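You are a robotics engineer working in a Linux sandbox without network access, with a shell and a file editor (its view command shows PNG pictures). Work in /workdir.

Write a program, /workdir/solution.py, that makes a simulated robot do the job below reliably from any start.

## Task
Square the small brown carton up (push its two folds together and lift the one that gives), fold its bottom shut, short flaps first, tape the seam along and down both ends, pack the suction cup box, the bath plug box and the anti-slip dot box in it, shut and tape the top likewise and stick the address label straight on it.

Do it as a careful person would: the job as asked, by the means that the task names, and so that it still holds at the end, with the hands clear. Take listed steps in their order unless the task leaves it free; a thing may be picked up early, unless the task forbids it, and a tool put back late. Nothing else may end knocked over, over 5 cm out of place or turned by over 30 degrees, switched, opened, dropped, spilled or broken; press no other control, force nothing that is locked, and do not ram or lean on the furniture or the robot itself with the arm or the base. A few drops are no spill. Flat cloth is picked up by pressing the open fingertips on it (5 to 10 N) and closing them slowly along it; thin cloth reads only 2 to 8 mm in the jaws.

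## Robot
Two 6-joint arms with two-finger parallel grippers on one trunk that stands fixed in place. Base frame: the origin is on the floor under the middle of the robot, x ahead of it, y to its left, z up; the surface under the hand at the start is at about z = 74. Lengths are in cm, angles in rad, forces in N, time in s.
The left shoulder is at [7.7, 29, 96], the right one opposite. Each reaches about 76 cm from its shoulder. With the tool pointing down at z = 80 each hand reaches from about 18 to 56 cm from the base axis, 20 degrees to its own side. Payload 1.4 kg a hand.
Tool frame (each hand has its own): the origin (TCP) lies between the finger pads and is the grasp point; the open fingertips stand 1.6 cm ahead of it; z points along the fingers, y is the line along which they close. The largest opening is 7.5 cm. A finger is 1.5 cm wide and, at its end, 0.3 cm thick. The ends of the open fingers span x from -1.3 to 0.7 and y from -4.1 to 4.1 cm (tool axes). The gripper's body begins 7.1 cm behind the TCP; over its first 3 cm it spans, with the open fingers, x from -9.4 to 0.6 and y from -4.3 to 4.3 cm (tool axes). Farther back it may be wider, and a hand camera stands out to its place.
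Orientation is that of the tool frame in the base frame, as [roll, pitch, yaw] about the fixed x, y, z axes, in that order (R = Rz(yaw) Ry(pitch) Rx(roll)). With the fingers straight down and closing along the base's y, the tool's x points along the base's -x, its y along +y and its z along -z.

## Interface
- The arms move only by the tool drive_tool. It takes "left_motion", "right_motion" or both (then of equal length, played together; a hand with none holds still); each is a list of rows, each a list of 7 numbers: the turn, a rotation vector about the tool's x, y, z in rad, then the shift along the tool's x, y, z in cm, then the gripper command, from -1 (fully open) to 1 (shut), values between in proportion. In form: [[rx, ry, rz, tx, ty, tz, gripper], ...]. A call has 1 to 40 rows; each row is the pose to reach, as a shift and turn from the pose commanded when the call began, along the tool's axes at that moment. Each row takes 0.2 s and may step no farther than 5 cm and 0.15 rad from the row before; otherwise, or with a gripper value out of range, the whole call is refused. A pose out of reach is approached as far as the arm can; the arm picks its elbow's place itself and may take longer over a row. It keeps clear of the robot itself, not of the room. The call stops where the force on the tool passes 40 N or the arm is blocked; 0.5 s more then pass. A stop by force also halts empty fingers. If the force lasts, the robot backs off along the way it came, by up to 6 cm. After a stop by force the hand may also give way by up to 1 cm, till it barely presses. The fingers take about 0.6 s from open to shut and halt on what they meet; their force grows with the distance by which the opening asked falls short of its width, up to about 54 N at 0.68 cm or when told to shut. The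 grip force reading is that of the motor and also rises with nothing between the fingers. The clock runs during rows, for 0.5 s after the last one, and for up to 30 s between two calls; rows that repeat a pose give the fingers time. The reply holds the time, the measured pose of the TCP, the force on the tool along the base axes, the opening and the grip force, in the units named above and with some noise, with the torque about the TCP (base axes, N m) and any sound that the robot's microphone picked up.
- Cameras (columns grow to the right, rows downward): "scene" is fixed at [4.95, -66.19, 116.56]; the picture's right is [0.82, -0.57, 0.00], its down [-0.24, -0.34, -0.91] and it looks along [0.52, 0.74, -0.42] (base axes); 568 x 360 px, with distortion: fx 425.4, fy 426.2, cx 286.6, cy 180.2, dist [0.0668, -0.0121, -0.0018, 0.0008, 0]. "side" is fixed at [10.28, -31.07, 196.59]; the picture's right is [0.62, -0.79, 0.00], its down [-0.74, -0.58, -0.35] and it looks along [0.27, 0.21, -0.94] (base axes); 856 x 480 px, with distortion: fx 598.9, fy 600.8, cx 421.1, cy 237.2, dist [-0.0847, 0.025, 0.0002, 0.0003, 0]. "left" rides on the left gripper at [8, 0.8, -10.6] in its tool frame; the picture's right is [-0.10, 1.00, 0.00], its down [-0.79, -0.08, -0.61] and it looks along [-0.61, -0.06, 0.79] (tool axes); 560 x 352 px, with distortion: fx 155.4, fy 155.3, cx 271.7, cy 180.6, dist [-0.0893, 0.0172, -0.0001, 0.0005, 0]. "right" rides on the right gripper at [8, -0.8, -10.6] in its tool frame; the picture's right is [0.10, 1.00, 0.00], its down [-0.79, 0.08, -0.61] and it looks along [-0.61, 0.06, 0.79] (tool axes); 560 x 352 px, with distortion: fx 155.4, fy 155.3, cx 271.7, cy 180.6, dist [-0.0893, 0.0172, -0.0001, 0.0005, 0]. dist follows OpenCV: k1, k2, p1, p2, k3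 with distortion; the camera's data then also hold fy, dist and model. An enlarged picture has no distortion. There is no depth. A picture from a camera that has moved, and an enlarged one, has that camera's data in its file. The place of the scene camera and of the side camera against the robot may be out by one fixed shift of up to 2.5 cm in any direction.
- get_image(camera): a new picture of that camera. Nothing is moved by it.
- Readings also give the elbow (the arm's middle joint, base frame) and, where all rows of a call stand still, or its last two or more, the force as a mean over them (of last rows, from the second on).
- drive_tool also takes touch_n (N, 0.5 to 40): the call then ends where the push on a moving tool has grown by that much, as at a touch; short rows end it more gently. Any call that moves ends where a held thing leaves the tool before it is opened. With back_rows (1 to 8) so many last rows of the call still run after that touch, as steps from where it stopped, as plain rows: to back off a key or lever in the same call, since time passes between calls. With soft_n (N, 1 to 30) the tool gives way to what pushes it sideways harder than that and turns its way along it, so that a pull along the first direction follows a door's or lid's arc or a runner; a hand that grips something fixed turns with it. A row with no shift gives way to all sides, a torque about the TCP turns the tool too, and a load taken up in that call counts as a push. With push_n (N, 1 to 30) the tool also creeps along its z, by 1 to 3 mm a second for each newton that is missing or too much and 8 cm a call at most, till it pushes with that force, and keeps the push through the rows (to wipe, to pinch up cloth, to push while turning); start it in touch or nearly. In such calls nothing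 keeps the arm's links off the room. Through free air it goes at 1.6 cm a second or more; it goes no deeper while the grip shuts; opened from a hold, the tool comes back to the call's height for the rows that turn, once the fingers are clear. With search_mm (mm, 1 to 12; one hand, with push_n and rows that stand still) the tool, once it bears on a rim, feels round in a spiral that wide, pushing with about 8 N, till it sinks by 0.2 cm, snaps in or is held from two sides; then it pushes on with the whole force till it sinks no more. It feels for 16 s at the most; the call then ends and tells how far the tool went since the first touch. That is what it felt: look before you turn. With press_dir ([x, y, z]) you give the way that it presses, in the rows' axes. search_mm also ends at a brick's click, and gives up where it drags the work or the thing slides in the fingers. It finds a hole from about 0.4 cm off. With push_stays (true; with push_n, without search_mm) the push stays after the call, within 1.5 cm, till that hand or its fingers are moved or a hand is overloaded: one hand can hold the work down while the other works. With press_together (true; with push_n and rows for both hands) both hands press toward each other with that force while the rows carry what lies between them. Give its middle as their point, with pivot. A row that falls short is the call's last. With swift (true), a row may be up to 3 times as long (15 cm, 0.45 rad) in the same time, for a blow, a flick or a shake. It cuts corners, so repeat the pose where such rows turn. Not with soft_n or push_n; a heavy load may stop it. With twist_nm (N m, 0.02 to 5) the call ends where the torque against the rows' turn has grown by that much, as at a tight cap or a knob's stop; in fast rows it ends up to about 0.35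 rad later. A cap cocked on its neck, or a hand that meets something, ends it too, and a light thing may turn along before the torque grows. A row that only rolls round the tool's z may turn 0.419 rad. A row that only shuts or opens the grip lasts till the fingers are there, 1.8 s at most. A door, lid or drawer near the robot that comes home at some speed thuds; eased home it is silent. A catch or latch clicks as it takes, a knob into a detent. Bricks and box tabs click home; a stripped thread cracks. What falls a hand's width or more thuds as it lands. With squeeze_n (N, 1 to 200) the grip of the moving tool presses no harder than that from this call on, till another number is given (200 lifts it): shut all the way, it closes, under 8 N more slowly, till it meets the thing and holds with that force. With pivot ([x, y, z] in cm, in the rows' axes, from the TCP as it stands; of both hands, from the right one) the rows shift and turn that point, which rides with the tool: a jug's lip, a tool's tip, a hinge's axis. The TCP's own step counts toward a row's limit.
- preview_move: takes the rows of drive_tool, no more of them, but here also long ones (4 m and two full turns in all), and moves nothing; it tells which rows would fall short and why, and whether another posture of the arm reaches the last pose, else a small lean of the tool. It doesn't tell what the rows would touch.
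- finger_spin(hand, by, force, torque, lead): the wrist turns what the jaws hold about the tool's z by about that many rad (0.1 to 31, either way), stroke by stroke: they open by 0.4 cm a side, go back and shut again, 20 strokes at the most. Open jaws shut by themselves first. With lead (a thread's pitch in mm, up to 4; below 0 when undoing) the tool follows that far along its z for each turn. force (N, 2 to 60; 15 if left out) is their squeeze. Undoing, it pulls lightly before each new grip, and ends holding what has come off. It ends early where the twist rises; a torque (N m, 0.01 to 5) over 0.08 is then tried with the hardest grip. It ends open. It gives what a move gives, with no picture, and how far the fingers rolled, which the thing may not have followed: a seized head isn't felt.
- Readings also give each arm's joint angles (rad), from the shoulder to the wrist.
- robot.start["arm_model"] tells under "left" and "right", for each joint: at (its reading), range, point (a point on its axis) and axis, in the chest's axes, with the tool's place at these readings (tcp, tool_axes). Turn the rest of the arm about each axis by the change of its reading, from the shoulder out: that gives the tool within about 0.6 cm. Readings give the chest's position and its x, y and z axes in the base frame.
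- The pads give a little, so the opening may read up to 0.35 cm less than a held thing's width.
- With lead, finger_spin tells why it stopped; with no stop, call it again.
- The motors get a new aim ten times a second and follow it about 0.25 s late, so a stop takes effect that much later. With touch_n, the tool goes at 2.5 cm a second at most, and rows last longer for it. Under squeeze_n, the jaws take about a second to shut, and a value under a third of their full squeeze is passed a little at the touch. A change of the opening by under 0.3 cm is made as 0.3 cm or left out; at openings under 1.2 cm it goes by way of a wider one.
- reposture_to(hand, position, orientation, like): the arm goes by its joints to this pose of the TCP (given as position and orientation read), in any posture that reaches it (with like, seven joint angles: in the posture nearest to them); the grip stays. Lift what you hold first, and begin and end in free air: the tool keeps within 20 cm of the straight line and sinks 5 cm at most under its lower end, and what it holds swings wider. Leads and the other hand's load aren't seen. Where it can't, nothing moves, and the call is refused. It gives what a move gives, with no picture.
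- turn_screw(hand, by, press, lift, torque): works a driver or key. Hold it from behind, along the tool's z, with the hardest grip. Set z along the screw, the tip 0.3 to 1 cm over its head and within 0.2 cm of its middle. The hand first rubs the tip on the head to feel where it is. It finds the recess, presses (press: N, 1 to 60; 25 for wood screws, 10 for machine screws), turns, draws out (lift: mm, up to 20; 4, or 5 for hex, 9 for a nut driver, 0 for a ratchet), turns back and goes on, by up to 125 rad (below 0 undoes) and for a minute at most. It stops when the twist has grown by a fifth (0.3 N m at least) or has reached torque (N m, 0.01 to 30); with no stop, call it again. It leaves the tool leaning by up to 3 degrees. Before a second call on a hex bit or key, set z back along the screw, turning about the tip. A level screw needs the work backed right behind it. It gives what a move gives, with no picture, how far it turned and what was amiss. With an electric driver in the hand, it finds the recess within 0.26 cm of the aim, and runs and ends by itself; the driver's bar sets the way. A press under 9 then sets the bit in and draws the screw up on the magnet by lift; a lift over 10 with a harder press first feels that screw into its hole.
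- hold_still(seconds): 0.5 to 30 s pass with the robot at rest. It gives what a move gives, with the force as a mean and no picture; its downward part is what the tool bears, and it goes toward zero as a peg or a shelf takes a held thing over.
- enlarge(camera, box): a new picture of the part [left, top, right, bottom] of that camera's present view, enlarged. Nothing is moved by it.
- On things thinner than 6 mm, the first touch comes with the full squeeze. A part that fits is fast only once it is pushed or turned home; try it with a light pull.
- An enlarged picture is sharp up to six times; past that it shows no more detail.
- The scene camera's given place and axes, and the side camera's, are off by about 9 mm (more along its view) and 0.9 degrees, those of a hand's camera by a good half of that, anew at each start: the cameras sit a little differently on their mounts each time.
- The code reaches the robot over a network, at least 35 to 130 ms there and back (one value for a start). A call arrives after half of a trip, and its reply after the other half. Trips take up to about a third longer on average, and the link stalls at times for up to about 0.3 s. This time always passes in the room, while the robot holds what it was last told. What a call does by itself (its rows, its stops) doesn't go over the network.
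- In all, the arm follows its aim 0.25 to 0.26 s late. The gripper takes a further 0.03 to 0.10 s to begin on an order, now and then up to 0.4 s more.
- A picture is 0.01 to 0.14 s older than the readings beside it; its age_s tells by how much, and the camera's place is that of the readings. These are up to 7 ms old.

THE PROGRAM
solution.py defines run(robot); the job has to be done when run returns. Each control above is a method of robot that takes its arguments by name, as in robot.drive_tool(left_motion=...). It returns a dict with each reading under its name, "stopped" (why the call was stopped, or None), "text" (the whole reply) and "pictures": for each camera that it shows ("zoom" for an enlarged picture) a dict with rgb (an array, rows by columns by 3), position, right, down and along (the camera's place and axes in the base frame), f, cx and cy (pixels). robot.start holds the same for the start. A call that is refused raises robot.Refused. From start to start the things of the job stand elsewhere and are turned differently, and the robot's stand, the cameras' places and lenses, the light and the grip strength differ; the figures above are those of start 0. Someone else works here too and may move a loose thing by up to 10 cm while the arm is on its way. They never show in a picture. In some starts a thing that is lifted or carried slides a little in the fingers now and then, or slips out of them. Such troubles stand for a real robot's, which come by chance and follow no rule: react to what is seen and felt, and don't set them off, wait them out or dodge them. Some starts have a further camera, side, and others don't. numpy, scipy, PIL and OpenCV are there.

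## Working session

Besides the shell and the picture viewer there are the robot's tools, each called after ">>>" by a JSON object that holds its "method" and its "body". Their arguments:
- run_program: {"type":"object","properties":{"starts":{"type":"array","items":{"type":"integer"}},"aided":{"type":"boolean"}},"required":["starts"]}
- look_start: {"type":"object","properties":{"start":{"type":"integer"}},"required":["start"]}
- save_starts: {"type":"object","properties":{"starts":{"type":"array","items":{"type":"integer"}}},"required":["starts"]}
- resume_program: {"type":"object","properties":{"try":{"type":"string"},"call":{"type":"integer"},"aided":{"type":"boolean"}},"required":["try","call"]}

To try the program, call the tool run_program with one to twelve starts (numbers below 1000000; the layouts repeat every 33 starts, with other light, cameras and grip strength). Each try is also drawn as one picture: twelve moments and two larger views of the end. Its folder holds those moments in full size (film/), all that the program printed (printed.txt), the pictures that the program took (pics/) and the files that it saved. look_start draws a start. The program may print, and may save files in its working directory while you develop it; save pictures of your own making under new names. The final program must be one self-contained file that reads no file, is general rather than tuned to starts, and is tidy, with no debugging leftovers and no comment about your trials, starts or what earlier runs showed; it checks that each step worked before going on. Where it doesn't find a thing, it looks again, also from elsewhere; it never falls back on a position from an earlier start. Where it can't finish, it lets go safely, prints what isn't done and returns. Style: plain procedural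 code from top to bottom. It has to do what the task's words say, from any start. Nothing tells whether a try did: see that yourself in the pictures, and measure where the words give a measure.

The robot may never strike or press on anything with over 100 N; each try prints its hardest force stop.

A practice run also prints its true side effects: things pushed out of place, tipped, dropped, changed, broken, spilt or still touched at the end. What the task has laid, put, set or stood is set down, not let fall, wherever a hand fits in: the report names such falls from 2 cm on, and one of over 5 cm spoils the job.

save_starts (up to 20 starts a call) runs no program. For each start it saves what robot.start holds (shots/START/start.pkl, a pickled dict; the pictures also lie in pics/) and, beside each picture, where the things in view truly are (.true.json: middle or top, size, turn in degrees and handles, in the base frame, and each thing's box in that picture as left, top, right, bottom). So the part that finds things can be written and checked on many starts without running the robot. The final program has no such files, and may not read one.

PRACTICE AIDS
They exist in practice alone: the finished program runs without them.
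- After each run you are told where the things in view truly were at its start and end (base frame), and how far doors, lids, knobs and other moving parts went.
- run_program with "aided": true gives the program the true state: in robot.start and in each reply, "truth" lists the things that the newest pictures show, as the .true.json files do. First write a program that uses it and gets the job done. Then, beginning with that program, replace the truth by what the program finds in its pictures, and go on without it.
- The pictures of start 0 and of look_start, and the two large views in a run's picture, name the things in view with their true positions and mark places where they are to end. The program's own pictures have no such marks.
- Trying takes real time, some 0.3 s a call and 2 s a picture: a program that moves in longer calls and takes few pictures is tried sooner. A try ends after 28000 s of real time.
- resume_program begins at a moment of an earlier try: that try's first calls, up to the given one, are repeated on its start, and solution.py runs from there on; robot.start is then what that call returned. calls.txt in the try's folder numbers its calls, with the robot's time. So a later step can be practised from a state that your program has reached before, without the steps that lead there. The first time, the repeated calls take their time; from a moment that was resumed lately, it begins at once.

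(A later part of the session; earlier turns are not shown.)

```bash
cd /workdir && cat src/10_carton.py src/20_clear.py src/30_sight.py
```

```text
# ---------------------------------------------------------------- the things on the table
# A thing is a set of coloured blocks (pose, half sizes, colour) that depends on a few numbers, first of all x, y and turn.

TABLE = 74.0


def sin(degrees):
    return math.sin(math.radians(degrees))


def cos(degrees):
    return math.cos(math.radians(degrees))


def yaw_of(v):
    return math.degrees(math.atan2(v[1], v[0]))


def block(T, size, kind=""):
    return T, np.asarray(size, float) / 2, kind


def disc(T, radius, height, kind):
    """A twelve-sided stand-in for a cylinder."""
    return [block(T @ frame(turn(UP, a)), (1.977 * radius, 0.53 * radius, height), kind) for a in range(0, 180, 30)]


def on_table(numbers, height=0.0):
    return frame(turn(UP, numbers[2]), (numbers[0], numbers[1], TABLE + height))


def add_thing(name, shape, numbers):
    S["things"][name] = dict(shape=shape, numbers=np.array(numbers, float))


def numbers_of(name):
    return S["things"][name]["numbers"]


def parts_of(name, numbers=None):
    return S["things"][name]["shape"](numbers_of(name) if numbers is None else numbers)


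GOODS = {"suction cup box": ("blue", (10, 5.2, 3.6)), "bath plug box": ("yellow", (7.5, 5.5, 3)), "anti-slip dot box": ("green", (13, 4.5, 2.6))}


def goods_shape(name):
    kind, size = GOODS[name]
    return lambda numbers: [block(on_table(numbers, size[2] / 2), size, kind)]


# The carton's frame: origin in the middle of the tube, z toward the end that is worked on next, x toward the long wall
# that is the far one when it stands. Its numbers: x, y, turn, the angle of its corners and those of the upper flaps.

LONG, WIDE, HIGH, FLAP, CARD = 22.0, 15.0, 10.1, 7.6, 0.35
FAR, NEAR, LEFT, RIGHT = SIDES = range(4)
STANDING, LYING, UPSIDE_DOWN = np.eye(3), turn((0, 1, 0), -90), turn((1, 0, 0), 180)


def wall(side, theta):
    """Middle of a wall, its direction round the tube, its outward normal, half its length and half its height."""
    across, sign = vec(sin(theta), -cos(theta), 0), 1 if side in (FAR, LEFT) else -1
    if side in (FAR, NEAR):
        normal = vec(sign, 0, 0)
        return sign * across * WIDE / 2 + normal * CARD / 2, vec(0, 1, 0), normal, LONG / 2, HIGH / 2
    normal = sign * vec(cos(theta), sin(theta), 0)
    return vec(0, sign * LONG / 2, 0) + normal * CARD / 2, across, normal, WIDE / 2, HIGH / 2 - CARD


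def flap(side, theta, angle, end=1):
    """Middle of a flap's hinge, the hinge's direction, the flap's direction, its outward normal and half its width."""
    middle, along, normal, half, high = wall(side, theta)
    out = UP * end
    return middle + out * high, along, out * cos(angle) - normal * sin(angle), normal * cos(angle) + out * sin(angle), half - 0.45


def carton_blocks(C, theta, angles=(0, 0, 0, 0), without=None):
    blocks = []
    for side in SIDES:
        middle, along, normal, half, high = wall(side, theta)
        blocks.append(block(C @ frame(np.column_stack([along, normal, cross(along, normal)]), middle), (2 * (half + CARD), CARD, 2 * high), "card"))
        for end, angle in [(-1, S["lower flaps"])] + [(1, angles[side])] * (side != without):
            hinge, along, out, normal, half = flap(side, theta, angle, end)
            blocks.append(block(C @ frame(np.column_stack([along, out, cross(along, out)]), hinge + out * FLAP / 2), (2 * half, FLAP, CARD), "card"))
    return blocks


def carton_corners(theta):
    low = HIGH / 2 + (CARD / 2 if S["lower flaps"] else FLAP)
    return np.array([(x * (WIDE / 2 * sin(theta) + CARD), y * (LONG / 2 + CARD) - x * WIDE / 2 * cos(theta), z)
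                     for x in (-1, 1) for y in (-1, 1) for z in (-low, HIGH / 2 + FLAP)])


def resting(R, place, theta, hover=0.0):
    """The carton's frame with its lowest corner on the table."""
    return frame(R, (place[0], place[1], TABLE + hover - (carton_corners(theta) @ R[2]).min()))


def carton_frame(numbers):
    return resting(turn(UP, numbers[2]) @ S["posture"], numbers, numbers[3])


def carton_shape(numbers):
    return carton_blocks(carton_frame(numbers), numbers[3], numbers[4:])


def carton():
    """The carton's frame and the angle of its corners."""
    return carton_frame(numbers_of("carton")), numbers_of("carton")[3]
# ---------------------------------------------------------------- keeping clear
# A hand and its arm are a set of balls (x, y, z, radius); the things of the room are blocks (pose, half sizes).

FINGER_BALLS = np.repeat([  # y is counted outward from the pad
    (-0.4, 0.1, 1.35, 0.25), (0.35, 0.1, 1.35, 0.25), (0.2, 0.3, -1.0, 0.4), (-2.0, 0.25, -0.5, 0.4),
    (-3.7, 0.45, -2.6, 0.5), (-0.1, 0.7, -3.3, 0.7), (-5.5, 0.7, -4.0, 0.7), (-8.5, 0.9, -5.3, 0.9),
    (-0.5, 1.1, -5.4, 1.1), (-3.5, 1.1, -5.2, 1.1)], 2, axis=0)
FINGER_SIDES = np.tile((1, -1), len(FINGER_BALLS) // 2)
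BODY_BALLS = np.array([(x, y, -8.5, 2.0) for x in (-1.3, -4.4, -7.5) for y in (-2.4, 0, 2.4)]
                      + [(-4.4, 0, z, 3.1) for z in (-11.5, -14, -16.5, -19)]
                      + [(0.5, 0, -11.7, 1.0), (3, 0, -11.7, 1.0), (5.5, 0, -11.7, 1.0), (8.4, 0, -11.4, 2.3)])
LINK_BALLS = np.array([(0, 0, 0.5, 0.5, 0, 3.6), (0, 0, 0.4, 0.2, 0.4, 3.0)]  # shares of the arm's five points, and radius
                      + [(0, 0, 0, 0.6, 0.4, 3.1), (0, 0, 0, 0.3, 0.7, 3.1), (0, 0, -0.2, 0.33, 0.87, 1.6)]
                      + [(0, 1 - t, t, 0, 0, 4.0) for t in np.linspace(0, 1, 7)] + [(0.25, 0.75, 0, 0, 0, 4.2)])
TIPS, FINGERS = 8, len(FINGER_BALLS)  # so many of a hand's first balls are its fingertips and its fingers
ROBOT_BLOCKS = [(frame(None, (0, 0, 70)), vec(15.5, 42, 20)), (frame(None, (-8, 0, 110)), vec(5, 5, 40)), (frame(None, (-4, 0, 160)), vec(12, 13, 20)),
                (frame(None, (6, 30, 95)), vec(6.5, 5.5, 6.5)), (frame(None, (6, -30, 95)), vec(6.5, 5.5, 6.5))]


def packed(blocks):
    return np.array([b[0][:3, :3] for b in blocks]), np.array([b[0][:3, 3] for b in blocks]), np.array([b[1] for b in blocks])


def room(*left_out):
    """All that a hand must keep clear of, but for the named things."""
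    return packed(ROBOT_BLOCKS + [b for name in S["things"] if name not in left_out for b in parts_of(name)])


def balls_at(hand, q, gap, load=None):
    T, points = arm_chain(hand, q)
    own = np.vstack([FINGER_BALLS, BODY_BALLS] + ([] if load is None else [load]))
    own[:FINGERS, 1] = (own[:FINGERS, 1] + gap / 2) * FINGER_SIDES
    own[:, :3] = at(T, own[:, :3])
    return np.vstack([own, np.column_stack([LINK_BALLS[:, :5] @ np.array(points), LINK_BALLS[:, 5]])])


def balls(hand, T, gap=0.0, load=None):
    """Balls of a hand, its load and its arm in the base frame."""
    return balls_at(hand, reached(hand, T), gap, load)


def distances(B, blocks):
    """Distance of each ball from the nearest of the packed blocks."""
    R, p, half = blocks
    d = np.abs((B[None, :, :3] - p[:, None]) @ R) - half[:, None]
    return (np.linalg.norm(np.maximum(d, 0), axis=2) + np.minimum(d.max(axis=2), 0)).min(axis=0) - B[:, 3]


def between(A, B):
    """Least distance between two sets of balls."""
    return float((np.linalg.norm(A[:, None, :3] - B[None, :, :3], axis=2) - A[:, None, 3] - B[None, :, 3]).min())


def margin(hand, T, far, near=None, gap=0.0, touching=TIPS, load=None):
    """Room to spare at a pose in cm, where 0.1 rad to a joint's limit counts as 1 cm. The first balls may touch `near`."""
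    spare = 10 * slack(hand, T)
    if spare < 0:
        return spare - 2
    B = balls(hand, T, gap, load)
    spare = min(spare, distances(B, far).min())
    return spare if near is None else min(spare, distances(B[touching:], near).min())


def leanings(most, rolls=range(0, 360, 30)):
    """Orientations of a tool that points down, leaning by up to `most` degrees."""
    found = []
    for lean in range(0, most + 1, 15):
        for way in range(0, 360, 30 if lean else 360):
            tilt = turn((cos(way), sin(way), 0), lean)
            found += [tilt @ tool((0, 0, 0), -UP, (cos(roll), sin(roll), 0))[:3, :3] for roll in rolls]
    return found


def tip_at(point, R, local=TIP):
    return frame(R, point - R @ local)


def other(hand):
    return HANDS[1 - HANDS.index(hand)]


def standing(hand):
    """Balls of a hand where it is now."""
    return balls(hand, S["pose"][hand], S["gap"][hand], S["load"].get(hand))


def spare_room(B, blocks, partner):
    """Distance of each ball from the blocks and from the other arm's balls."""
    apart_from = (np.linalg.norm(B[:, None, :3] - partner[None, :, :3], axis=2) - partner[:, 3]).min(axis=1) - B[:, 3] - 1
    return np.minimum(distances(B, blocks), apart_from)


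def free_way(hand, a, b, ends, gap, blocks, wanted=2.5):
    """Whether the straight way between two sets of joint angles keeps clear; less is asked near the tight `ends`."""
    load, partner = S["load"].get(hand), standing(other(hand))
    marks = [(B, spare_room(B, blocks, partner)) for B in (balls_at(hand, q, gap, load) for q in ends)]
    count = int(np.abs((b - a) * vec(50, 50, 40, 25, 20, 12)).sum() / 2.0) + 1
    for i in sorted(range(1, count + 1), key=lambda i: -(i & -i)):
        B = balls_at(hand, a + (b - a) * i / count, gap, load)
        need = np.min([had - 0.3 + 0.12 * np.linalg.norm(B[:, :3] - M[:, :3], axis=1) for M, had in marks], axis=0)
        if (spare_room(B, blocks, partner) < np.minimum(need, wanted)).any():
            return False
    return True


def within_limits(q, spare=0.02):
    return np.clip(q, JOINT_LOW + spare, JOINT_HIGH - spare)


def route(hand, start, goal, gap, blocks):
    """Joint angles on a free way from one pose to another: straight if it can be, else from two random trees."""
    ends = [within_limits(reached(hand, T)) for T in (start, goal)]
    if free_way(hand, *ends, ends, gap, blocks):
        return ends
    dice = np.random.default_rng(0)
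    trees = [[(q, None)] for q in ends]
    low, high = within_limits(vec(-1.6, -0.6, 0.6, -9, -1.3, -9), 0.08), within_limits(vec(1.6, 1.5, 2.7, 9, 1.3, 9), 0.08)
    for step in range(2500):
        tree, facing = trees[step % 2], trees[1 - step % 2]
        aim = dice.uniform(low, high) if step % 3 == 0 else np.clip(tree[dice.integers(len(tree))][0] + dice.normal(0, 0.3, 6), low, high)
        node = min(tree, key=lambda n: np.abs(n[0] - aim).sum())
        q = node[0] + (aim - node[0]) * min(1.0, dice.uniform(0.1, 0.5) / (np.abs(aim - node[0]).max() + 1e-9))
        if not free_way(hand, node[0], q, ends, gap, blocks):
            continue
        tree.append((q, node))
        meeting = min(facing, key=lambda n: np.abs(n[0] - q).sum())
        if free_way(hand, q, meeting[0], ends, gap, blocks):
            halves = [[], []]
            for half, node in zip(halves, (tree[-1], meeting)):
                while node:
                    half.append(node[0])
                    node = node[1]
            way = halves[step % 2][::-1] + halves[1 - step % 2]
            kept = [0]
            while kept[-1] < len(way) - 1:
                i = kept[-1]
                kept.append(next(j for j in range(len(way) - 1, i, -1) if j == i + 1 or free_way(hand, way[i], way[j], ends, gap, blocks)))
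            return [way[i] for i in kept]
    raise Failed("the %s hand finds no free way" % hand)


def withdraw(robot, hand, wanted=3.0):
    """Take a hand a short way off from what it is near, with its fingers as they are."""
    blocks, partner, gap = room(), standing(other(hand)), S["gap"][hand]
    start = within_limits(reached(hand, S["pose"][hand]))
    dice = np.random.default_rng(0)
    steps = dice.normal(0, 1, (1500, 6)) * np.linspace(0, 0.3, 1500)[:, None] * vec(0.5, 0.7, 1, 1, 0.6, 0.3)
    for step in sorted(steps, key=lambda d: np.abs(d * vec(3, 2, 1.5, 1, 1.5, 1)).sum()):
        q = within_limits(start + step, 0.05)
        if spare_room(balls_at(hand, q, gap, S["load"].get(hand)), blocks, partner).min() >= wanted and free_way(hand, start, q, [start], gap, blocks):
            return drive(robot, {hand: joint_path(hand, S["aim"][hand], arm_chain(hand, q)[0], 2.0, 0.1)})
    raise Failed("the %s hand finds no way out" % hand)


def travel(robot, hand, goal, grip=None, left_out=(), cm=4.0, rad=0.14):
    """Take a hand to a pose through free air."""
    gap = S["gap"][hand] if grip is None else max(S["gap"][hand], (1 - grip) * 3.75)
    way = route(hand, S["aim"][hand], goal, gap, room(*left_out))
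    poses = [S["aim"][hand]] + [arm_chain(hand, q)[0] for q in way[1:]]
    path = [T for A, B in zip(poses, poses[1:]) for T in joint_path(hand, A, B, cm, rad)]
    reply = drive(robot, {hand: path}, None if grip is None else {hand: grip})
    if apart(S["pose"][hand], poses[-1])[0] > 3.5:
        raise Failed("the %s hand was stopped on its way" % hand)
    return reply


def park(robot, hand):
    """Take a hand out of the other one's way."""
    side = np.sign(ARM_BASE[hand][1])
    travel(robot, hand, tool((30, side * 33, 99), -UP, (-1, 0, 0)))
# ---------------------------------------------------------------- seeing
# A thing is a set of coloured blocks that depends on a few numbers; these are fitted to the edges in the pictures.

COLOURS = {  # hue, its spread, least and most saturation, in the plane of log(red / green) and log(blue / green)
    "card": (304.5, 14, 0.2, 0.56), "tape": (301, 11, 0.54, 2.0), "yellow": (283, 9, 0.5, 2.0),
    "green": (220, 25, 0.3, 2.0), "blue": (158, 13, 0.35, 2.0), "steel blue": (136, 12, 0.35, 2.0)}
CORNERS = np.array([(x, y, z) for x in (-1, 1) for y in (-1, 1) for z in (-1, 1)], float)
EDGES = [(i, j) for i in range(8) for j in range(i) if np.abs(CORNERS[i] - CORNERS[j]).sum() == 2]


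def likeness(colours, kind):
    """From 0 to 1, how well white-balanced colours match a kind."""
    logs = np.log(colours + 0.05)
    red, blue, light = logs[..., 0] - logs[..., 1], logs[..., 2] - logs[..., 1], colours.mean(axis=-1)
    saturation = np.hypot(red, blue)
    if kind in COLOURS:
        hue, spread, least, most = COLOURS[kind]
        off = np.abs(wrap(np.degrees(np.arctan2(blue, red)) - hue))
        return np.clip(np.minimum(2 - 1.5 * off / spread, 0.5 + np.minimum(saturation - least, most - saturation) / 0.1), 0, 1)
    grey = np.clip(2.5 - saturation / 0.08, 0, 1)
    return np.clip(2.5 - light / 0.18, 0, 1) if kind == "dark" else grey * np.clip(light / 0.2 - 2.2, 0, 1)


def make_view(camera, picture):
    """A picture with its white balanced, its camera's data and the arms as they stood."""
    rgb = cv2.GaussianBlur(np.asarray(picture["rgb"], np.float32), (0, 0), 0.7)
    some = rgb[::4, ::4].reshape(-1, 3)
    greys = some[(np.ptp(np.log(some + 8), axis=1) < 0.3) & (some.max(axis=1) < 250)]
    white = np.median(greys[greys.sum(axis=1) >= np.percentile(greys.sum(axis=1), 65)], axis=0) if len(greys) else vec(140, 140, 140)
    axes = Rotation.from_matrix(np.column_stack([picture[axis] for axis in ("right", "down", "along")])).as_matrix()
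    view = dict(camera=camera, rgb=(rgb / white).astype(np.float32), T=frame(axes, picture["position"]), error=np.zeros(6),
                focus=vec(picture["f"], picture.get("fy", picture["f"])), middle=vec(picture["cx"], picture["cy"]),
                lens=np.asarray(picture.get("dist", np.zeros(5)), float), poses=dict(S["pose"]))
    view["pivot"] = S["pose"][camera][:3, 3] if camera in HANDS else view["T"][:3, 3]
    view["hidden"] = arms_in(view)
    return view


def camera_pose(view):
    R = cv2.Rodrigues(view["error"][:3])[0]
    return frame(R @ view["T"][:3, :3], view["pivot"] + R @ (view["T"][:3, 3] - view["pivot"]) + view["error"][3:])


def project(view, points, T=None):
    """Pixels of points; those behind the camera or far outside its view get a place well off the picture."""
    d = at(inv(camera_pose(view) if T is None else T), points)
    depth = np.maximum(d[..., 2], 1e-3)
    x, y = d[..., 0] / depth, d[..., 1] / depth
    k1, k2, p1, p2, k3 = view["lens"]
    r = np.minimum(x * x + y * y, 9.0)
    scale = 1 + r * (k1 + r * (k2 + r * k3)) if view["camera"] in HANDS else 1 + np.minimum(r, 1) * (k1 + np.minimum(r, 1) * k2)
    bent = np.stack([x * scale + 2 * p1 * x * y + p2 * (r + 2 * x * x), y * scale + p1 * (r + 2 * y * y) + 2 * p2 * x * y], axis=-1)
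    return np.clip(bent * view["focus"] + view["middle"], -5e3, 5e3)


def arms_in(view):
    """Mask of the picture where the robot and what it holds may be."""
    mask = np.zeros(view["rgb"].shape[:2], np.uint8)
    eye, ring = view["T"][:3, 3], np.array([(cos(a), sin(a)) for a in range(0, 360, 30)])
    for hand in HANDS:
        own, B = hand == view["camera"], standing(hand)
        shoulder, elbow = arm_chain(hand, reached(hand, S["pose"][hand]))[1][:2]
        B = np.vstack([B] + [np.r_[shoulder + (elbow - shoulder) * t, 4.5] for t in (0, 0.25, 0.5)])
        groups = [np.arange(0, FINGERS, 2), np.arange(1, FINGERS, 2)] + [[i] for i in range(FINGERS, len(B))]
        for group in groups:
            outline = []
            for ball in B[group]:
                to = ball[:3] - eye
                radius = ball[3] + (0.4 if own else 1.2)
                if to @ view["T"][:3, 2] > 2 * radius and not (own and np.linalg.norm(to) < 10.5 and len(group) == 1):
                    side = unit(cross(to, view["T"][:3, 1]))
                    outline.append(project(view, ball[:3] + radius * ring @ np.array([side, unit(cross(to, side))]), view["T"]))
            if outline:
                cv2.fillConvexPoly(mask, cv2.convexHull(np.vstack(outline).astype(np.int32)), 1)
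    return mask


def colours_at(view, pixels):
    """Colours at pixels, and whether each of these lies in the picture and is not hidden by the robot."""
    flat = pixels.reshape(-1, 2).astype(np.float32)
    flat = np.vstack([flat, np.zeros((-len(flat) % 256, 2), np.float32)]).reshape(-1, 256, 2)
    count = pixels[..., 0].size
    colours = cv2.remap(view["rgb"], flat, None, cv2.INTER_LINEAR, borderMode=cv2.BORDER_REPLICATE).reshape(-1, 3)[:count]
    hidden = cv2.remap(view["hidden"], flat, None, cv2.INTER_NEAREST, borderValue=1).ravel()[:count]
    return colours.reshape(*pixels.shape[:-1], 3), hidden.reshape(pixels.shape[:-1]) == 0


def first_hit(eye, points, blocks):
    """For the rays from the eye through points: the first block met (-1 for none), its distance and its face's normal."""
    R, p, half = blocks
    rays = (points - eye) / np.linalg.norm(points - eye, axis=1)[:, None]
    origin, way = np.einsum("bi,bij->bj", eye - p, R)[:, None], rays @ R + 1e-12
    middle, width = -origin / way, half[:, None] / np.abs(way)
    enter, leave = (middle - width).max(axis=2), (middle + width).min(axis=2)
    enter = np.where((enter < leave) & (enter > 0), enter, np.inf)
    which, each = enter.argmin(axis=0), np.arange(len(points))
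    distance, face = enter[which, each], (middle - width)[which, each].argmax(axis=1)
    return np.where(np.isfinite(distance), which, -1), distance, R[which, :, face]


def edge_points(parts):
    """Points on the blocks' edges: the block of each, and its place and its edge's direction in that block's frame."""
    owners, places, ways = [], [], []
    for index, (_, half, _) in enumerate(parts):
        for i, j in EDGES:
            a, b = CORNERS[i] * half, CORNERS[j] * half
            length = np.abs(a - b).sum()
            count = int(min(length / 1.3, 4 * math.sqrt(length) - 2) + 0.3)
            places += [a + (b - a) * (k + 0.5) / count for k in range(count)]
            owners += [index] * count
            ways += [(b - a) / length] * count
    return np.array(owners), np.array(places), np.array(ways)


def placed(parts, owners, places):
    R, p, _ = packed(parts)
    return np.einsum("nij,nj->ni", R[owners], places) + p[owners]


def find_edges(view, parts, samples, others, reach):
    """Look across a thing's visible edges for their place in a picture, up to `reach` pixels away.

    Gives the samples used, their normals in the picture, where along these the edges lie, and a weight for each."""
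    owners, places, ways = samples
    eye, P = camera_pose(view)[:3, 3], placed(parts, owners, places)
    across = np.cross(np.einsum("nij,nj->ni", packed(parts)[0][owners], ways), P - eye)
    distance = np.linalg.norm(P - eye, axis=1)
    across *= (distance / view["focus"][0] / (np.linalg.norm(across, axis=1) + 1e-9))[:, None]
    blocks, use = packed(parts + others), np.flatnonzero(colours_at(view, project(view, P))[1])
    (a, far_a, face_a), (b, far_b, face_b) = (first_hit(eye, P[use] + across[use] * side, blocks) for side in (0.4, -0.4))
    flip = far_b < far_a
    inner, outer = np.where(flip, b, a), np.where(flip, a, b)
    seen = (inner >= 0) & (inner < len(parts)) & (np.abs(np.minimum(far_a, far_b) - distance[use]) < 0.45)
    across[use[~flip]] *= -1
    use, inner, outer, near, far = use[seen], inner[seen], outer[seen], np.minimum(far_a, far_b)[seen], np.maximum(far_a, far_b)[seen]
    kinds = np.array([kind for _, _, kind in parts + others] + [""])
    beyond, far_beyond, face_beyond = first_hit(eye, P[use] + across[use] * 2.5, blocks)
    _, _, face_within = first_hit(eye, P[use] - across[use] * 2.5, blocks)
    outline = (kinds[outer] != kinds[inner]) & (kinds[beyond] != kinds[inner])
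    crease = (kinds[beyond] == kinds[inner]) & (np.abs((face_beyond * face_within).sum(axis=1)) < 0.8) & (np.abs((face_a * face_b).sum(axis=1)) < 0.8)[seen]
    step = (kinds[outer] == kinds[inner]) & (kinds[beyond] == kinds[inner]) & (far - near > 2)
    use, inner, outline = (v[outline | crease | step] for v in (use, inner, outline))
    if not len(use):
        return use, np.zeros((0, 2)), np.zeros(0), np.zeros(0), outline
    pixels = project(view, P[use])
    tangents = project(view, P[use] + 0.02 * np.einsum("nij,nj->ni", packed(parts)[0][owners[use]], ways[use])) - pixels
    tangents /= np.linalg.norm(tangents, axis=1)[:, None] + 1e-12
    normals = tangents[:, ::-1] * vec(1, -1)
    normals *= np.sign((normals * (project(view, P[use] + across[use]) - pixels)).sum(axis=1))[:, None]
    offsets = np.arange(-reach - 3, reach + 4)
    colours, shown = colours_at(view, pixels[:, None, None] + normals[:, None, None] * offsets[:, None, None] + tangents[:, None, None] * vec(-1.5, 0, 1.5)[:, None])
    colours, shown = colours.mean(axis=2), shown.all(axis=2)
    like = np.zeros(shown.shape)
    for kind in set(kinds[inner]):
        like[kinds[inner] == kind] = likeness(colours[kinds[inner] == kind], kind)
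    contrast = np.linalg.norm(np.sqrt(colours[:, 2:]) - np.sqrt(colours[:, :-2]), axis=2)
    before, here, after = contrast[:, 1:-3], contrast[:, 2:-2], contrast[:, 3:-1]
    inside, outside = np.maximum(like[:, :-6], like[:, 1:-5]), like[:, 6:]
    worth = here / (here + 0.05) * (here >= before) * (here > after) * (here > 0.015) * shown[:, :-6] * shown[:, 6:]
    worth *= np.where(outline[:, None], inside * (1 - 0.85 * outside), 0.4 * inside * outside)
    best = (worth / (1 + (offsets[3:-3] / reach) ** 2)).argmax(axis=1)
    each = np.arange(len(use))
    before, here, after = before[each, best], here[each, best], after[each, best]
    found = offsets[3:-3][best] + 0.5 * (before - after) / np.minimum(before - 2 * here + after, -1e-6)
    return use, normals, (normals * pixels).sum(axis=1) + found, worth[each, best], outline


def camera_spread(view):
    return np.r_[np.radians([3.0] * 3), [0.45] * 3] if view["camera"] in HANDS else np.r_[np.radians([0.7] * 3), [1.5] * 3]


def fit(views, names, reaches=(14, 9, 6, 4, 3), still=()):
    """Adjust the named things (but for the `still` ones) and the cameras' errors to the edges in the views.

    Gives, for each thing, the share of its visible outline that was found, and how many points that outline has."""
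    things, free = S["things"], [name for name in names if name not in still]
    owners = [things[name] for name in free] + views
    keys = ["numbers"] * len(free) + ["error"] * len(views)
    starts = np.cumsum([0] + [len(owner[key]) for owner, key in zip(owners, keys)])
    expected = np.concatenate([things[name]["numbers"] for name in free] + [view.get("expected", np.zeros(6)) for view in views])
    spread = np.concatenate([things[name]["spread"] for name in free] + [view.get("spread", camera_spread(view)) for view in views])
    samples = {name: edge_points(parts_of(name)) for name in names}
    for reach in reaches:
        parts, rows, misses, weights = {name: parts_of(name) for name in things}, [], [], []
        tally = {name: np.zeros(2) for name in names}
        for name in names:
            P, slopes = placed(parts[name], *samples[name][:2]), []
            for i in range(len(things[name]["numbers"]) if name in free else 0):
                nudged = things[name]["numbers"] + 0.01 * np.eye(len(things[name]["numbers"]))[i]
                slopes.append((placed(parts_of(name, nudged), *samples[name][:2]) - P) / 0.01)
            others = [part for key, more in parts.items() if key != name for part in more]
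            for k, view in enumerate(views):
                use, normals, found, worth, outline = find_edges(view, parts[name], samples[name], others, reach)
                here = (normals * project(view, P[use])).sum(axis=1)
                pull = np.column_stack([((normals * project(view, P[use] + 0.01 * axis)).sum(axis=1) - here) / 0.01 for axis in np.eye(3)])
                row = np.zeros((len(use), starts[-1]))
                for i, slope in enumerate(slopes):
                    row[:, starts[free.index(name)] + i] = (pull * slope[use]).sum(axis=1)
                first = starts[len(free) + k]
                row[:, first:first + 6] = -np.hstack([np.cross(P[use] - view["pivot"] - view["error"][3:], pull), pull])
                rows, misses, weights = rows + [row], misses + [found - here], weights + [worth]
                tally[name] += ((np.abs(found - here) < 2) & (worth > 0.15))[outline].sum(), outline.sum()
        J, miss, weight = np.vstack(rows), np.concatenate(misses), np.concatenate(weights)
        now, step = np.concatenate([owner[key] for owner, key in zip(owners, keys)]), np.zeros(starts[-1])
        for scale in (0.6, 0.4, 0.25, 0.2, 0.2):
            w = weight / (1 + ((miss - J @ step) / (scale * reach)) ** 2) ** 2 / (reach / 2.5) ** 2
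            normal = (J.T * w) @ J + np.diag(spread ** -2.0)
            step = np.linalg.solve(normal, (J.T * w) @ miss + (expected - now) / spread ** 2)
        doubt = np.sqrt(np.diag(np.linalg.inv(normal)))
        for i, (owner, key) in enumerate(zip(owners, keys)):
            owner[key] = (now + step)[starts[i]:starts[i + 1]]
            owner["doubt"] = doubt[starts[i]:starts[i + 1]]
    return {name: (hit / max(total, 1), total) for name, (hit, total) in tally.items()}
```

```bash
cd /workdir && cat src/40_fold.py src/50_turn.py
```

```text
# ---------------------------------------------------------------- folding the flaps

PUSH_RADIUS = 6.2  # a fingertip bears on a flap this far from its hinge
PALM_REACH, PALM_HEIGHT = 4.8, 4.6  # how far in and how high a fingertip holds a half folded long flap


def on_flap(C, theta, side, angle, along=0.0, off=0.3):
    """A point on a flap's outer face and the way to push it shut."""
    hinge, axis, out, normal, _ = flap(side, theta, angle)
    radius = np.interp(angle, (40, 90, 130), (PUSH_RADIUS, 5.0, 5.9))
    return at(C, hinge + out * radius + normal * off + axis * along), -C[:3, :3] @ normal


def sides_for(C, theta, sides):
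    """Which hand takes which of two opposite flaps."""
    return dict(zip(HANDS, sorted(sides, key=lambda side: -at(C, wall(side, theta)[0]) @ vec(0.2, 1, 0))))


def push_flaps(robot, pose, angles, force):
    """Fold two flaps toward each other; `pose` gives a hand's pose, its touching point and the way to push at an angle."""
    forces = dict.fromkeys(HANDS, force)
    for angle in angles:
        for _ in range(3):
            wanted = {hand: pose(hand, angle) for hand in HANDS}
            share = np.interp(angle, (0, 30, 90), (0, 0.7, 1))
            move_both(robot, *[[bearing(hand, T, way * forces[hand] * share, point)] for hand, (T, point, way) in wanted.items()], cm=1.2)
            lags = {hand: (at(T, point) - at(S["pose"][hand], point)) @ way for hand, (T, point, way) in wanted.items()}
            forces = {hand: float(np.clip(forces[hand] + 2.0 * lags[hand], 2.0, 16.0)) for hand in HANDS}
            if sum(lags.values()) < 1.6:
                break
    return sum(lags.values()) / 2


def short_flap_pose(C, theta, side, hold, angle, off=0.3):
    """The open hand folds a short flap with its inner finger; the outer one ends outside the wall."""
    along, sign, splay, lean_high, lean_low = hold
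    point, way = on_flap(C, theta, side, angle, along, off)
    _, axis, normal, _, _ = wall(side, theta)
    axis, normal = C[:3, :3] @ axis, C[:3, :3] @ normal
    lean = np.interp(angle, (45, 120), (lean_high, lean_low))
    z = -UP * cos(lean) - sign * axis * sin(lean) - normal * sin(splay)
    T = tool(point, z, cross(normal, z) * np.sign(cross(normal, z) @ axis) * sign)
    finger = vec(0, -3.9 * np.sign(T[:3, 1] @ normal), 1.6)
    return tip_at(point, T[:3, :3], finger), finger, way


def plan_short_flaps(C, theta):
    """The hold of each hand with the most room to spare, and that room."""
    who, far, best = sides_for(C, theta, (LEFT, RIGHT)), room("carton"), (-9.0, None)
    angles = (0, 45, 90, 130)
    near = [packed(carton_blocks(C, theta, (0, 0, a, a))) for a in angles]
    for along in (-3.5, 3.5):
        found = {}
        for hand, side in who.items():
            options = []
            for sign in (1, -1):
                for splay in (0, 12):
                    def spare(lean, keys):
                        return min(margin(hand, short_flap_pose(C, theta, side, (along, sign, splay, lean, lean), angles[k], 2.5 if k == 0 else 0.8)[0],
                                          far, near[k], 7.5, FINGERS) for k in keys)
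                    high = max((min(spare(lean, (0, 1)), 1.5) - abs(lean) / 100, lean) for lean in range(-40, 41, 10))
                    low = max((min(spare(lean, (2, 3)), 1.5) - abs(lean) / 100, lean) for lean in range(-20, 21, 5))
                    options.append((min(high[0], low[0]) - splay / 100, (along, sign, splay, high[1], low[1])))
            found[hand] = max(options)
        worth = min(worth for worth, _ in found.values())
        if worth > best[0]:
            best = worth, {hand: hold for hand, (_, hold) in found.items()}
    return best


def fold_short_flaps(robot):
    """Fold both short flaps in and squeeze each against its wall, so that they stay down."""
    C, theta = carton()
    who = sides_for(C, theta, (LEFT, RIGHT))
    worth, holds = plan_short_flaps(C, theta)
    log("! short", worth, holds)  #DEV
    if worth < -0.5:
        raise Failed("the short flaps are out of reach")

    def pose(hand, angle, off=0.3):
        return short_flap_pose(C, theta, who[hand], holds[hand], angle, off)

    for hand in HANDS:
        travel(robot, hand, pose(hand, 0, 2.5)[0], OPEN)
    push_flaps(robot, pose, (15, 30, 45, 60, 75, 90, 110, 130), 6.0)
    pressed = {hand: bearing(hand, pose(hand, 130)[0], -UP * 3) for hand in HANDS}
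    drive(robot, {hand: line(S["aim"][hand], pressed[hand], least=8) for hand in HANDS}, dict.fromkeys(HANDS, gap_command(1.2)))
    state(robot, "pinched"); carton_state(robot); snap(robot, "pinched", size=28)  #DEV
    drive(robot, {hand: [pose(hand, 130)[0]] * 3 for hand in HANDS}, dict.fromkeys(HANDS, OPEN))
    move_both(robot, *[[pose(hand, angle)[0] for angle in (110, 90, 70, 50)] for hand in HANDS], cm=1.5)
    numbers_of("carton")[6:] = 95


def palm_pose(C, theta, side, hold, inward, height):
    """The open hand leans away from a flap: its upper fingertip folds the flap, its lower one comes to rest on the wall."""
    sign, splay, lean = hold
    hinge, axis, _, normal, _ = flap(side, theta, 0)
    axis, normal = C[:3, :3] @ axis, C[:3, :3] @ normal
    y = sign * (normal * cos(splay) - UP * sin(splay))
    z = -(UP * cos(splay) + normal * sin(splay)) * cos(lean) + axis * sin(lean)
    finger = vec(0, -sign * (palm_gap(splay) + 0.3) / 2, 1.6)
    return tool(at(C, hinge) + normal * (CARD / 2 + 0.2 - inward) + UP * height, z, cross(y, z), finger), finger, normal


def palm_gap(splay):
    return min(7.5, PALM_REACH / cos(splay) - 0.3)


def plan_long_flaps(C, theta):
    """The hold of each hand with the most room to spare, and that room."""
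    who, far = sides_for(C, theta, (FAR, NEAR)), room("carton")
    stages = ((-2.5, PALM_HEIGHT, 0), (PALM_REACH, PALM_HEIGHT, 45), (PALM_REACH, 0, 90))
    near = [packed(carton_blocks(C, theta, (a, a, 90, 90))) for _, _, a in stages]
    found = {}
    for hand, side in who.items():
        options = []
        for hold in [(sign, splay, lean) for sign in (1, -1) for splay in (30, 35, 40, 45, 50) for lean in range(-60, 61, 10)]:
            spare = min(margin(hand, palm_pose(C, theta, side, hold, inward, height)[0], far, blocks, palm_gap(hold[1]), TIPS)
                        for (inward, height, _), blocks in zip(stages, near))
            if spare > -1:
                T, finger, _ = palm_pose(C, theta, side, hold, PALM_REACH, 0)
                spare = min(spare, margin(hand, bearing(hand, T, -UP * 10, finger), far, None, 7.5) - 0.5)
            options.append((min(spare, 1.5) - abs(hold[2]) / 150 + (hold[1] - 50) / 30, hold))
        found[hand] = max(options)
    return min(worth for worth, _ in found.values()), {hand: hold for hand, (_, hold) in found.items()}


def fold_long_flaps(robot):
    """Crease both long flaps shut; they spring half open again."""
    C, theta = carton()
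    who = sides_for(C, theta, (FAR, NEAR))
    worth, holds = plan_long_flaps(C, theta)
    log("! long", worth, holds)  #DEV
    if worth < -0.3:
        raise Failed("the long flaps are out of reach")

    def push(inward, height, squeeze, down):
        goals = {hand: palm_pose(C, theta, who[hand], holds[hand], inward, height) for hand in HANDS}
        move_both(robot, *[[bearing(hand, T, -normal * squeeze - UP * down, finger)] for hand, (T, finger, normal) in goals.items()], cm=1.0)
        lags = [at(S["pose"][hand], finger) - at(T, finger) for hand, (T, finger, _) in goals.items()]
        log("      push", inward, height, squeeze, *[e.round(1) for e in lags]); carton_state(robot)  #DEV
        return sum(lag @ normal for lag, (_, _, normal) in zip(lags, goals.values()))

    for hand in HANDS:
        travel(robot, hand, palm_pose(C, theta, who[hand], holds[hand], -2.5, PALM_HEIGHT)[0], gap_command(palm_gap(holds[hand][1])))
    push(-0.3, PALM_HEIGHT + 0.4, 0, 0)
    push(2, PALM_HEIGHT, 6, 0)
    for squeeze in (8, 10, 12, 14):
        if push(PALM_REACH, PALM_HEIGHT - 0.2, squeeze, 2.5) < 1.2:
            break
    push(PALM_REACH, 2.5, 4, 7)
    push(PALM_REACH, 0, 2, 10)
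    state(robot, "shut"); snap(robot, "shut", size=28)  #DEV
    move_both(robot, *[[palm_pose(C, theta, who[hand], holds[hand], *step)[0] for step in ((PALM_REACH - 0.5, 0), (3.5, 4), (0, 6))] for hand in HANDS], cm=1.0)
    numbers_of("carton")[4:6] = 48
# ---------------------------------------------------------------- turning the carton
# A way for the carton: the axis of its own that it is tipped about, by how much, and the x, y and turn that it gets.

PROPPED = 54  # tipped so far, the carton leans on the left fingers by its own weight


def carried(way, t):
    """Where the carton is at the share t of a way."""
    (axis, tilt, x, y, yaw), numbers = way, numbers_of("carton")
    R = turn(UP, np.interp(t, (0.1, 0.85), (numbers[2], yaw))) @ S["posture"] @ turn(axis, np.interp(t, (0.05, 0.9), (0, tilt)))
    place = numbers[:2] + (vec(x, y) - numbers[:2]) * np.interp(t, (0.05, 0.75), (0, 1))
    return resting(R, place, numbers[3], np.interp(t, (0, 0.15, 0.9, 1), (0, 1.8, 1.8, -0.2)))


def carton_clearance(C, theta):
    """How far the carton's outline stays from the other things on the table."""
    corners = at(C, carton_corners(theta))
    points = np.array([corners[i] + (corners[j] - corners[i]) * t for i, j in EDGES for t in np.linspace(0, 1, 9)])
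    return distances(np.column_stack([points, np.zeros(len(points))]), room("carton", "table")).min()


def flap_grip(C, theta, grip, bend, bent=True, back=0.0):
    """Tool pose that pinches a flap which is bent outward by `bend`, or is about to be."""
    side, along, slant, sign = grip
    hinge, axis, out, normal, _ = flap(side, theta, -bend)
    z = axis * sin(slant) - out * cos(slant)
    return C @ tool(hinge + axis * along + (out if bent else UP) * 5.8 - z * back, z, cross(sign * normal, z))


def plan_pinch(ways, sides, bends):
    """The worth, hand, grip, bend and way of the best way to carry the carton by a flap; ways come with a liking each."""
    (C, theta), far, best = carton(), room("carton"), (-9.0,)
    near = {side: carton_blocks(np.eye(4), theta, without=side) for side in sides}
    stops = [(way, min(2.0, min(carton_clearance(B, theta) for B in frames)), liking, frames) for way, liking in ways
             for frames in [[carried(way, t) for t in (1, 0.9, 0.7, 0.45, 0.25)]]]

    def spare(hand, B, grip, gap, *bending):
        return margin(hand, flap_grip(B, theta, grip, *bending), far, packed([(B @ T, half) for T, half, _ in near[grip[0]]]), gap, 0)

    for hand in HANDS:
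        for grip in [(side, along, slant, sign) for side in sides for along in (0, -3.5, 3.5) for slant in (0, -15, 15, -30, 30) for sign in (1, -1)]:
            for bend in bends:
                worth = min(2.0, spare(hand, C, grip, 6.0, bend, False), spare(hand, C, grip, 6.0, bend, False, 4) + 0.5, spare(hand, C, grip, 0.4, bend))
                if worth > 0.6:
                    break
            for way, clearance, liking, frames in stops:
                least, bonus = min(worth, clearance), liking - bend / 40 - abs(grip[2]) / 100
                for B in frames:
                    if least >= 0.3 and least + bonus > best[0]:
                        least = min(least, spare(hand, B, grip, 0.4, 0))
                if least >= 0.3 and least + bonus > best[0]:
                    best = least + bonus, hand, grip, bend, way
    return best


def carry_by_flap(robot, plan):
    """Take the carton by a flap and stand it where the plan says."""
    if len(plan) == 1:
        raise Failed("no flap to carry the carton by is in reach")
    (C, theta), (_, hand, grip, bend, way) = carton(), plan
    log("! pinch", plan)  #DEV
    travel(robot, hand, flap_grip(C, theta, grip, bend, False, 4), gap_command(6))
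    move(robot, hand, flap_grip(C, theta, grip, bend, False))
    drive(robot, {hand: line(S["aim"][hand], flap_grip(C, theta, grip, bend), least=5)}, {hand: SHUT})
    state(robot, "pinched", [hand]); snap(robot, "pinched", size=30)  #DEV
    poses = [flap_grip(carried(way, t), theta, grip, bend * max(0, 1 - 4 * t)) for t in np.linspace(0.05, 1, 20)]
    move(robot, hand, *[bearing(hand, T, UP) for T in poses], cm=2, rad=0.1)
    state(robot, "set", [hand]); carton_state(robot); snap(robot, "set", size=30)  #DEV
    set_grip(robot, hand, gap_command(2.0))
    set_grip(robot, hand, gap_command(6.0))
    S["posture"], numbers_of("carton")[:3] = STANDING, way[2:]
    withdraw(robot, hand)


def toppled(goal, t):
    """The carton at the share t of its way from upside down to propped at x, y and turn; at 2 it lies."""
    numbers = numbers_of("carton")
    x, y, yaw = numbers[:3] + (goal - numbers[:3]) * min(1.0, 2 * t)
    return resting(turn(UP, yaw) @ turn((0, 1, 0), np.interp(t, (0.4, 1, 2), (0, PROPPED, 90))) @ UPSIDE_DOWN, (x, y), numbers[3])


def wall_touch(hand, hold, goal, t, off=0.0):
    """The shut fingers in the middle of a hand's long wall, and the way to push."""
    C, sign = toppled(goal, t), 1 if hand == "left" else -1
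    swing, lean = np.add(hold[1], np.subtract(hold[2], hold[1]) * min(1.0, 2 * t))
    level = sign * cross(C[:3, 1], UP) * cos(swing) + C[:3, 1] * sin(swing)
    return tool(at(C, (sign * (WIDE / 2 + CARD + 0.3 + off), 0, 0)), level * cos(lean) - UP * sin(lean), hold[0] * cross(level, UP), TIP), -sign * C[:3, 0]


def letting_down(hold, goal):
    """The left hand's poses as it lowers the carton's edge and slides out from under it."""
    T, push = wall_touch("left", hold, goal, 1)
    low = shifted(T, UP * (TABLE + 1.0 - at(T, TIP)[2]))
    return low, shifted(low, -unit(push * vec(1, 1, 0)) * 7)


def plan_toppling(goals):
    """The worth, holds and goal of the best way to lay the carton down between both hands; goals come with a liking each."""
    theta, far, best = carton()[1], room("carton"), (-9.0,)
    for goal, liking in sorted(goals, key=lambda pair: -pair[1]):
        near = {t: packed(carton_blocks(toppled(goal, t), theta)) for t in (0, 0.25, 0.5, 1)}
        worth, holds = min(2.0, min(carton_clearance(toppled(goal, t), theta) for t in (0.25, 0.5, 1, 2))), {}
        for hand in HANDS:
            def spare(hold, *stops):
                return min(margin(hand, wall_touch(hand, hold, goal, t, off)[0], far, near[t], 0.0, FINGERS) for t, off in stops)

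            options = [(-9.0, None)]
            for sign in (1, -1) if worth + liking > best[0] else ():
                firsts = sorted((min(2.0, spare((sign, aim, aim), (0, 3), (0, 0))) - abs(aim[0]) / 200, aim) for aim in product(range(-60, 61, 20), (15, 30, 45, 60)))
                for last in product((0, 20, -20, 40), (35, 42) if hand == "left" else (30, 45, 60)):
                    least = spare((sign, last, last), (0.5, 0), (1, 0), (1, 3 * (hand == "right")))
                    if hand == "left":
                        least = min([least] + [margin(hand, T, far) + 0.8 for T in letting_down((sign, last, last), goal)])
                    options += [(min(start, least, spare((sign, first, last), (0.25, 0))) - abs(last[0]) / 100, (sign, first, last)) for start, first in firsts[-3:] if least > 0]
            worth, holds[hand] = min(worth, max(options)[0]), max(options)[1]
        if worth > 0 and worth + liking > best[0]:
            best = worth + liking, holds, goal
    return best


def topple_carton(robot, plan):
    """Tip the carton over between both hands and let it down on the left fingers, so that it lies open to the right hand."""
    if len(plan) == 1:
        raise Failed("no way to turn the carton over is in reach")
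    _, holds, goal = plan
    log("! topple", plan)  #DEV

    def guide(steps, **options):
        touches = {hand: [(wall_touch(hand, holds[hand], goal, t), force) for t, force in steps] for hand in HANDS}
        move_both(robot, *[[bearing(hand, T, push * force) for (T, push), force in touches[hand]] for hand in HANDS], **options)
        state(robot, "guide %.2f" % steps[-1][0]); carton_state(robot); snap(robot, "guide", size=30)  #DEV

    for hand in HANDS:
        travel(robot, hand, wall_touch(hand, holds[hand], goal, 0, 3)[0], SHUT)
    guide([(0, 0), (0, 5)], cm=1)
    guide([(t, 5) for t in np.linspace(0.05, 0.5, 10)], cm=1.5, rad=0.08)
    guide([(t, 5) for t in np.linspace(0.55, 1, 10)] + [(1, 0)], cm=1.2, rad=0.08)
    move(robot, "right", wall_touch("right", holds["right"], goal, 1, 4)[0])
    for T in letting_down(holds["left"], goal):
        move(robot, "left", T, cm=0.7)
        state(robot, "down", ["left"]); carton_state(robot); snap(robot, "down", size=30, cams=("scene", "left"))  #DEV
    numbers = numbers_of("carton")
    S["posture"], numbers[:] = LYING, (*goal, numbers[3], 0, 0, 0, 0)
```

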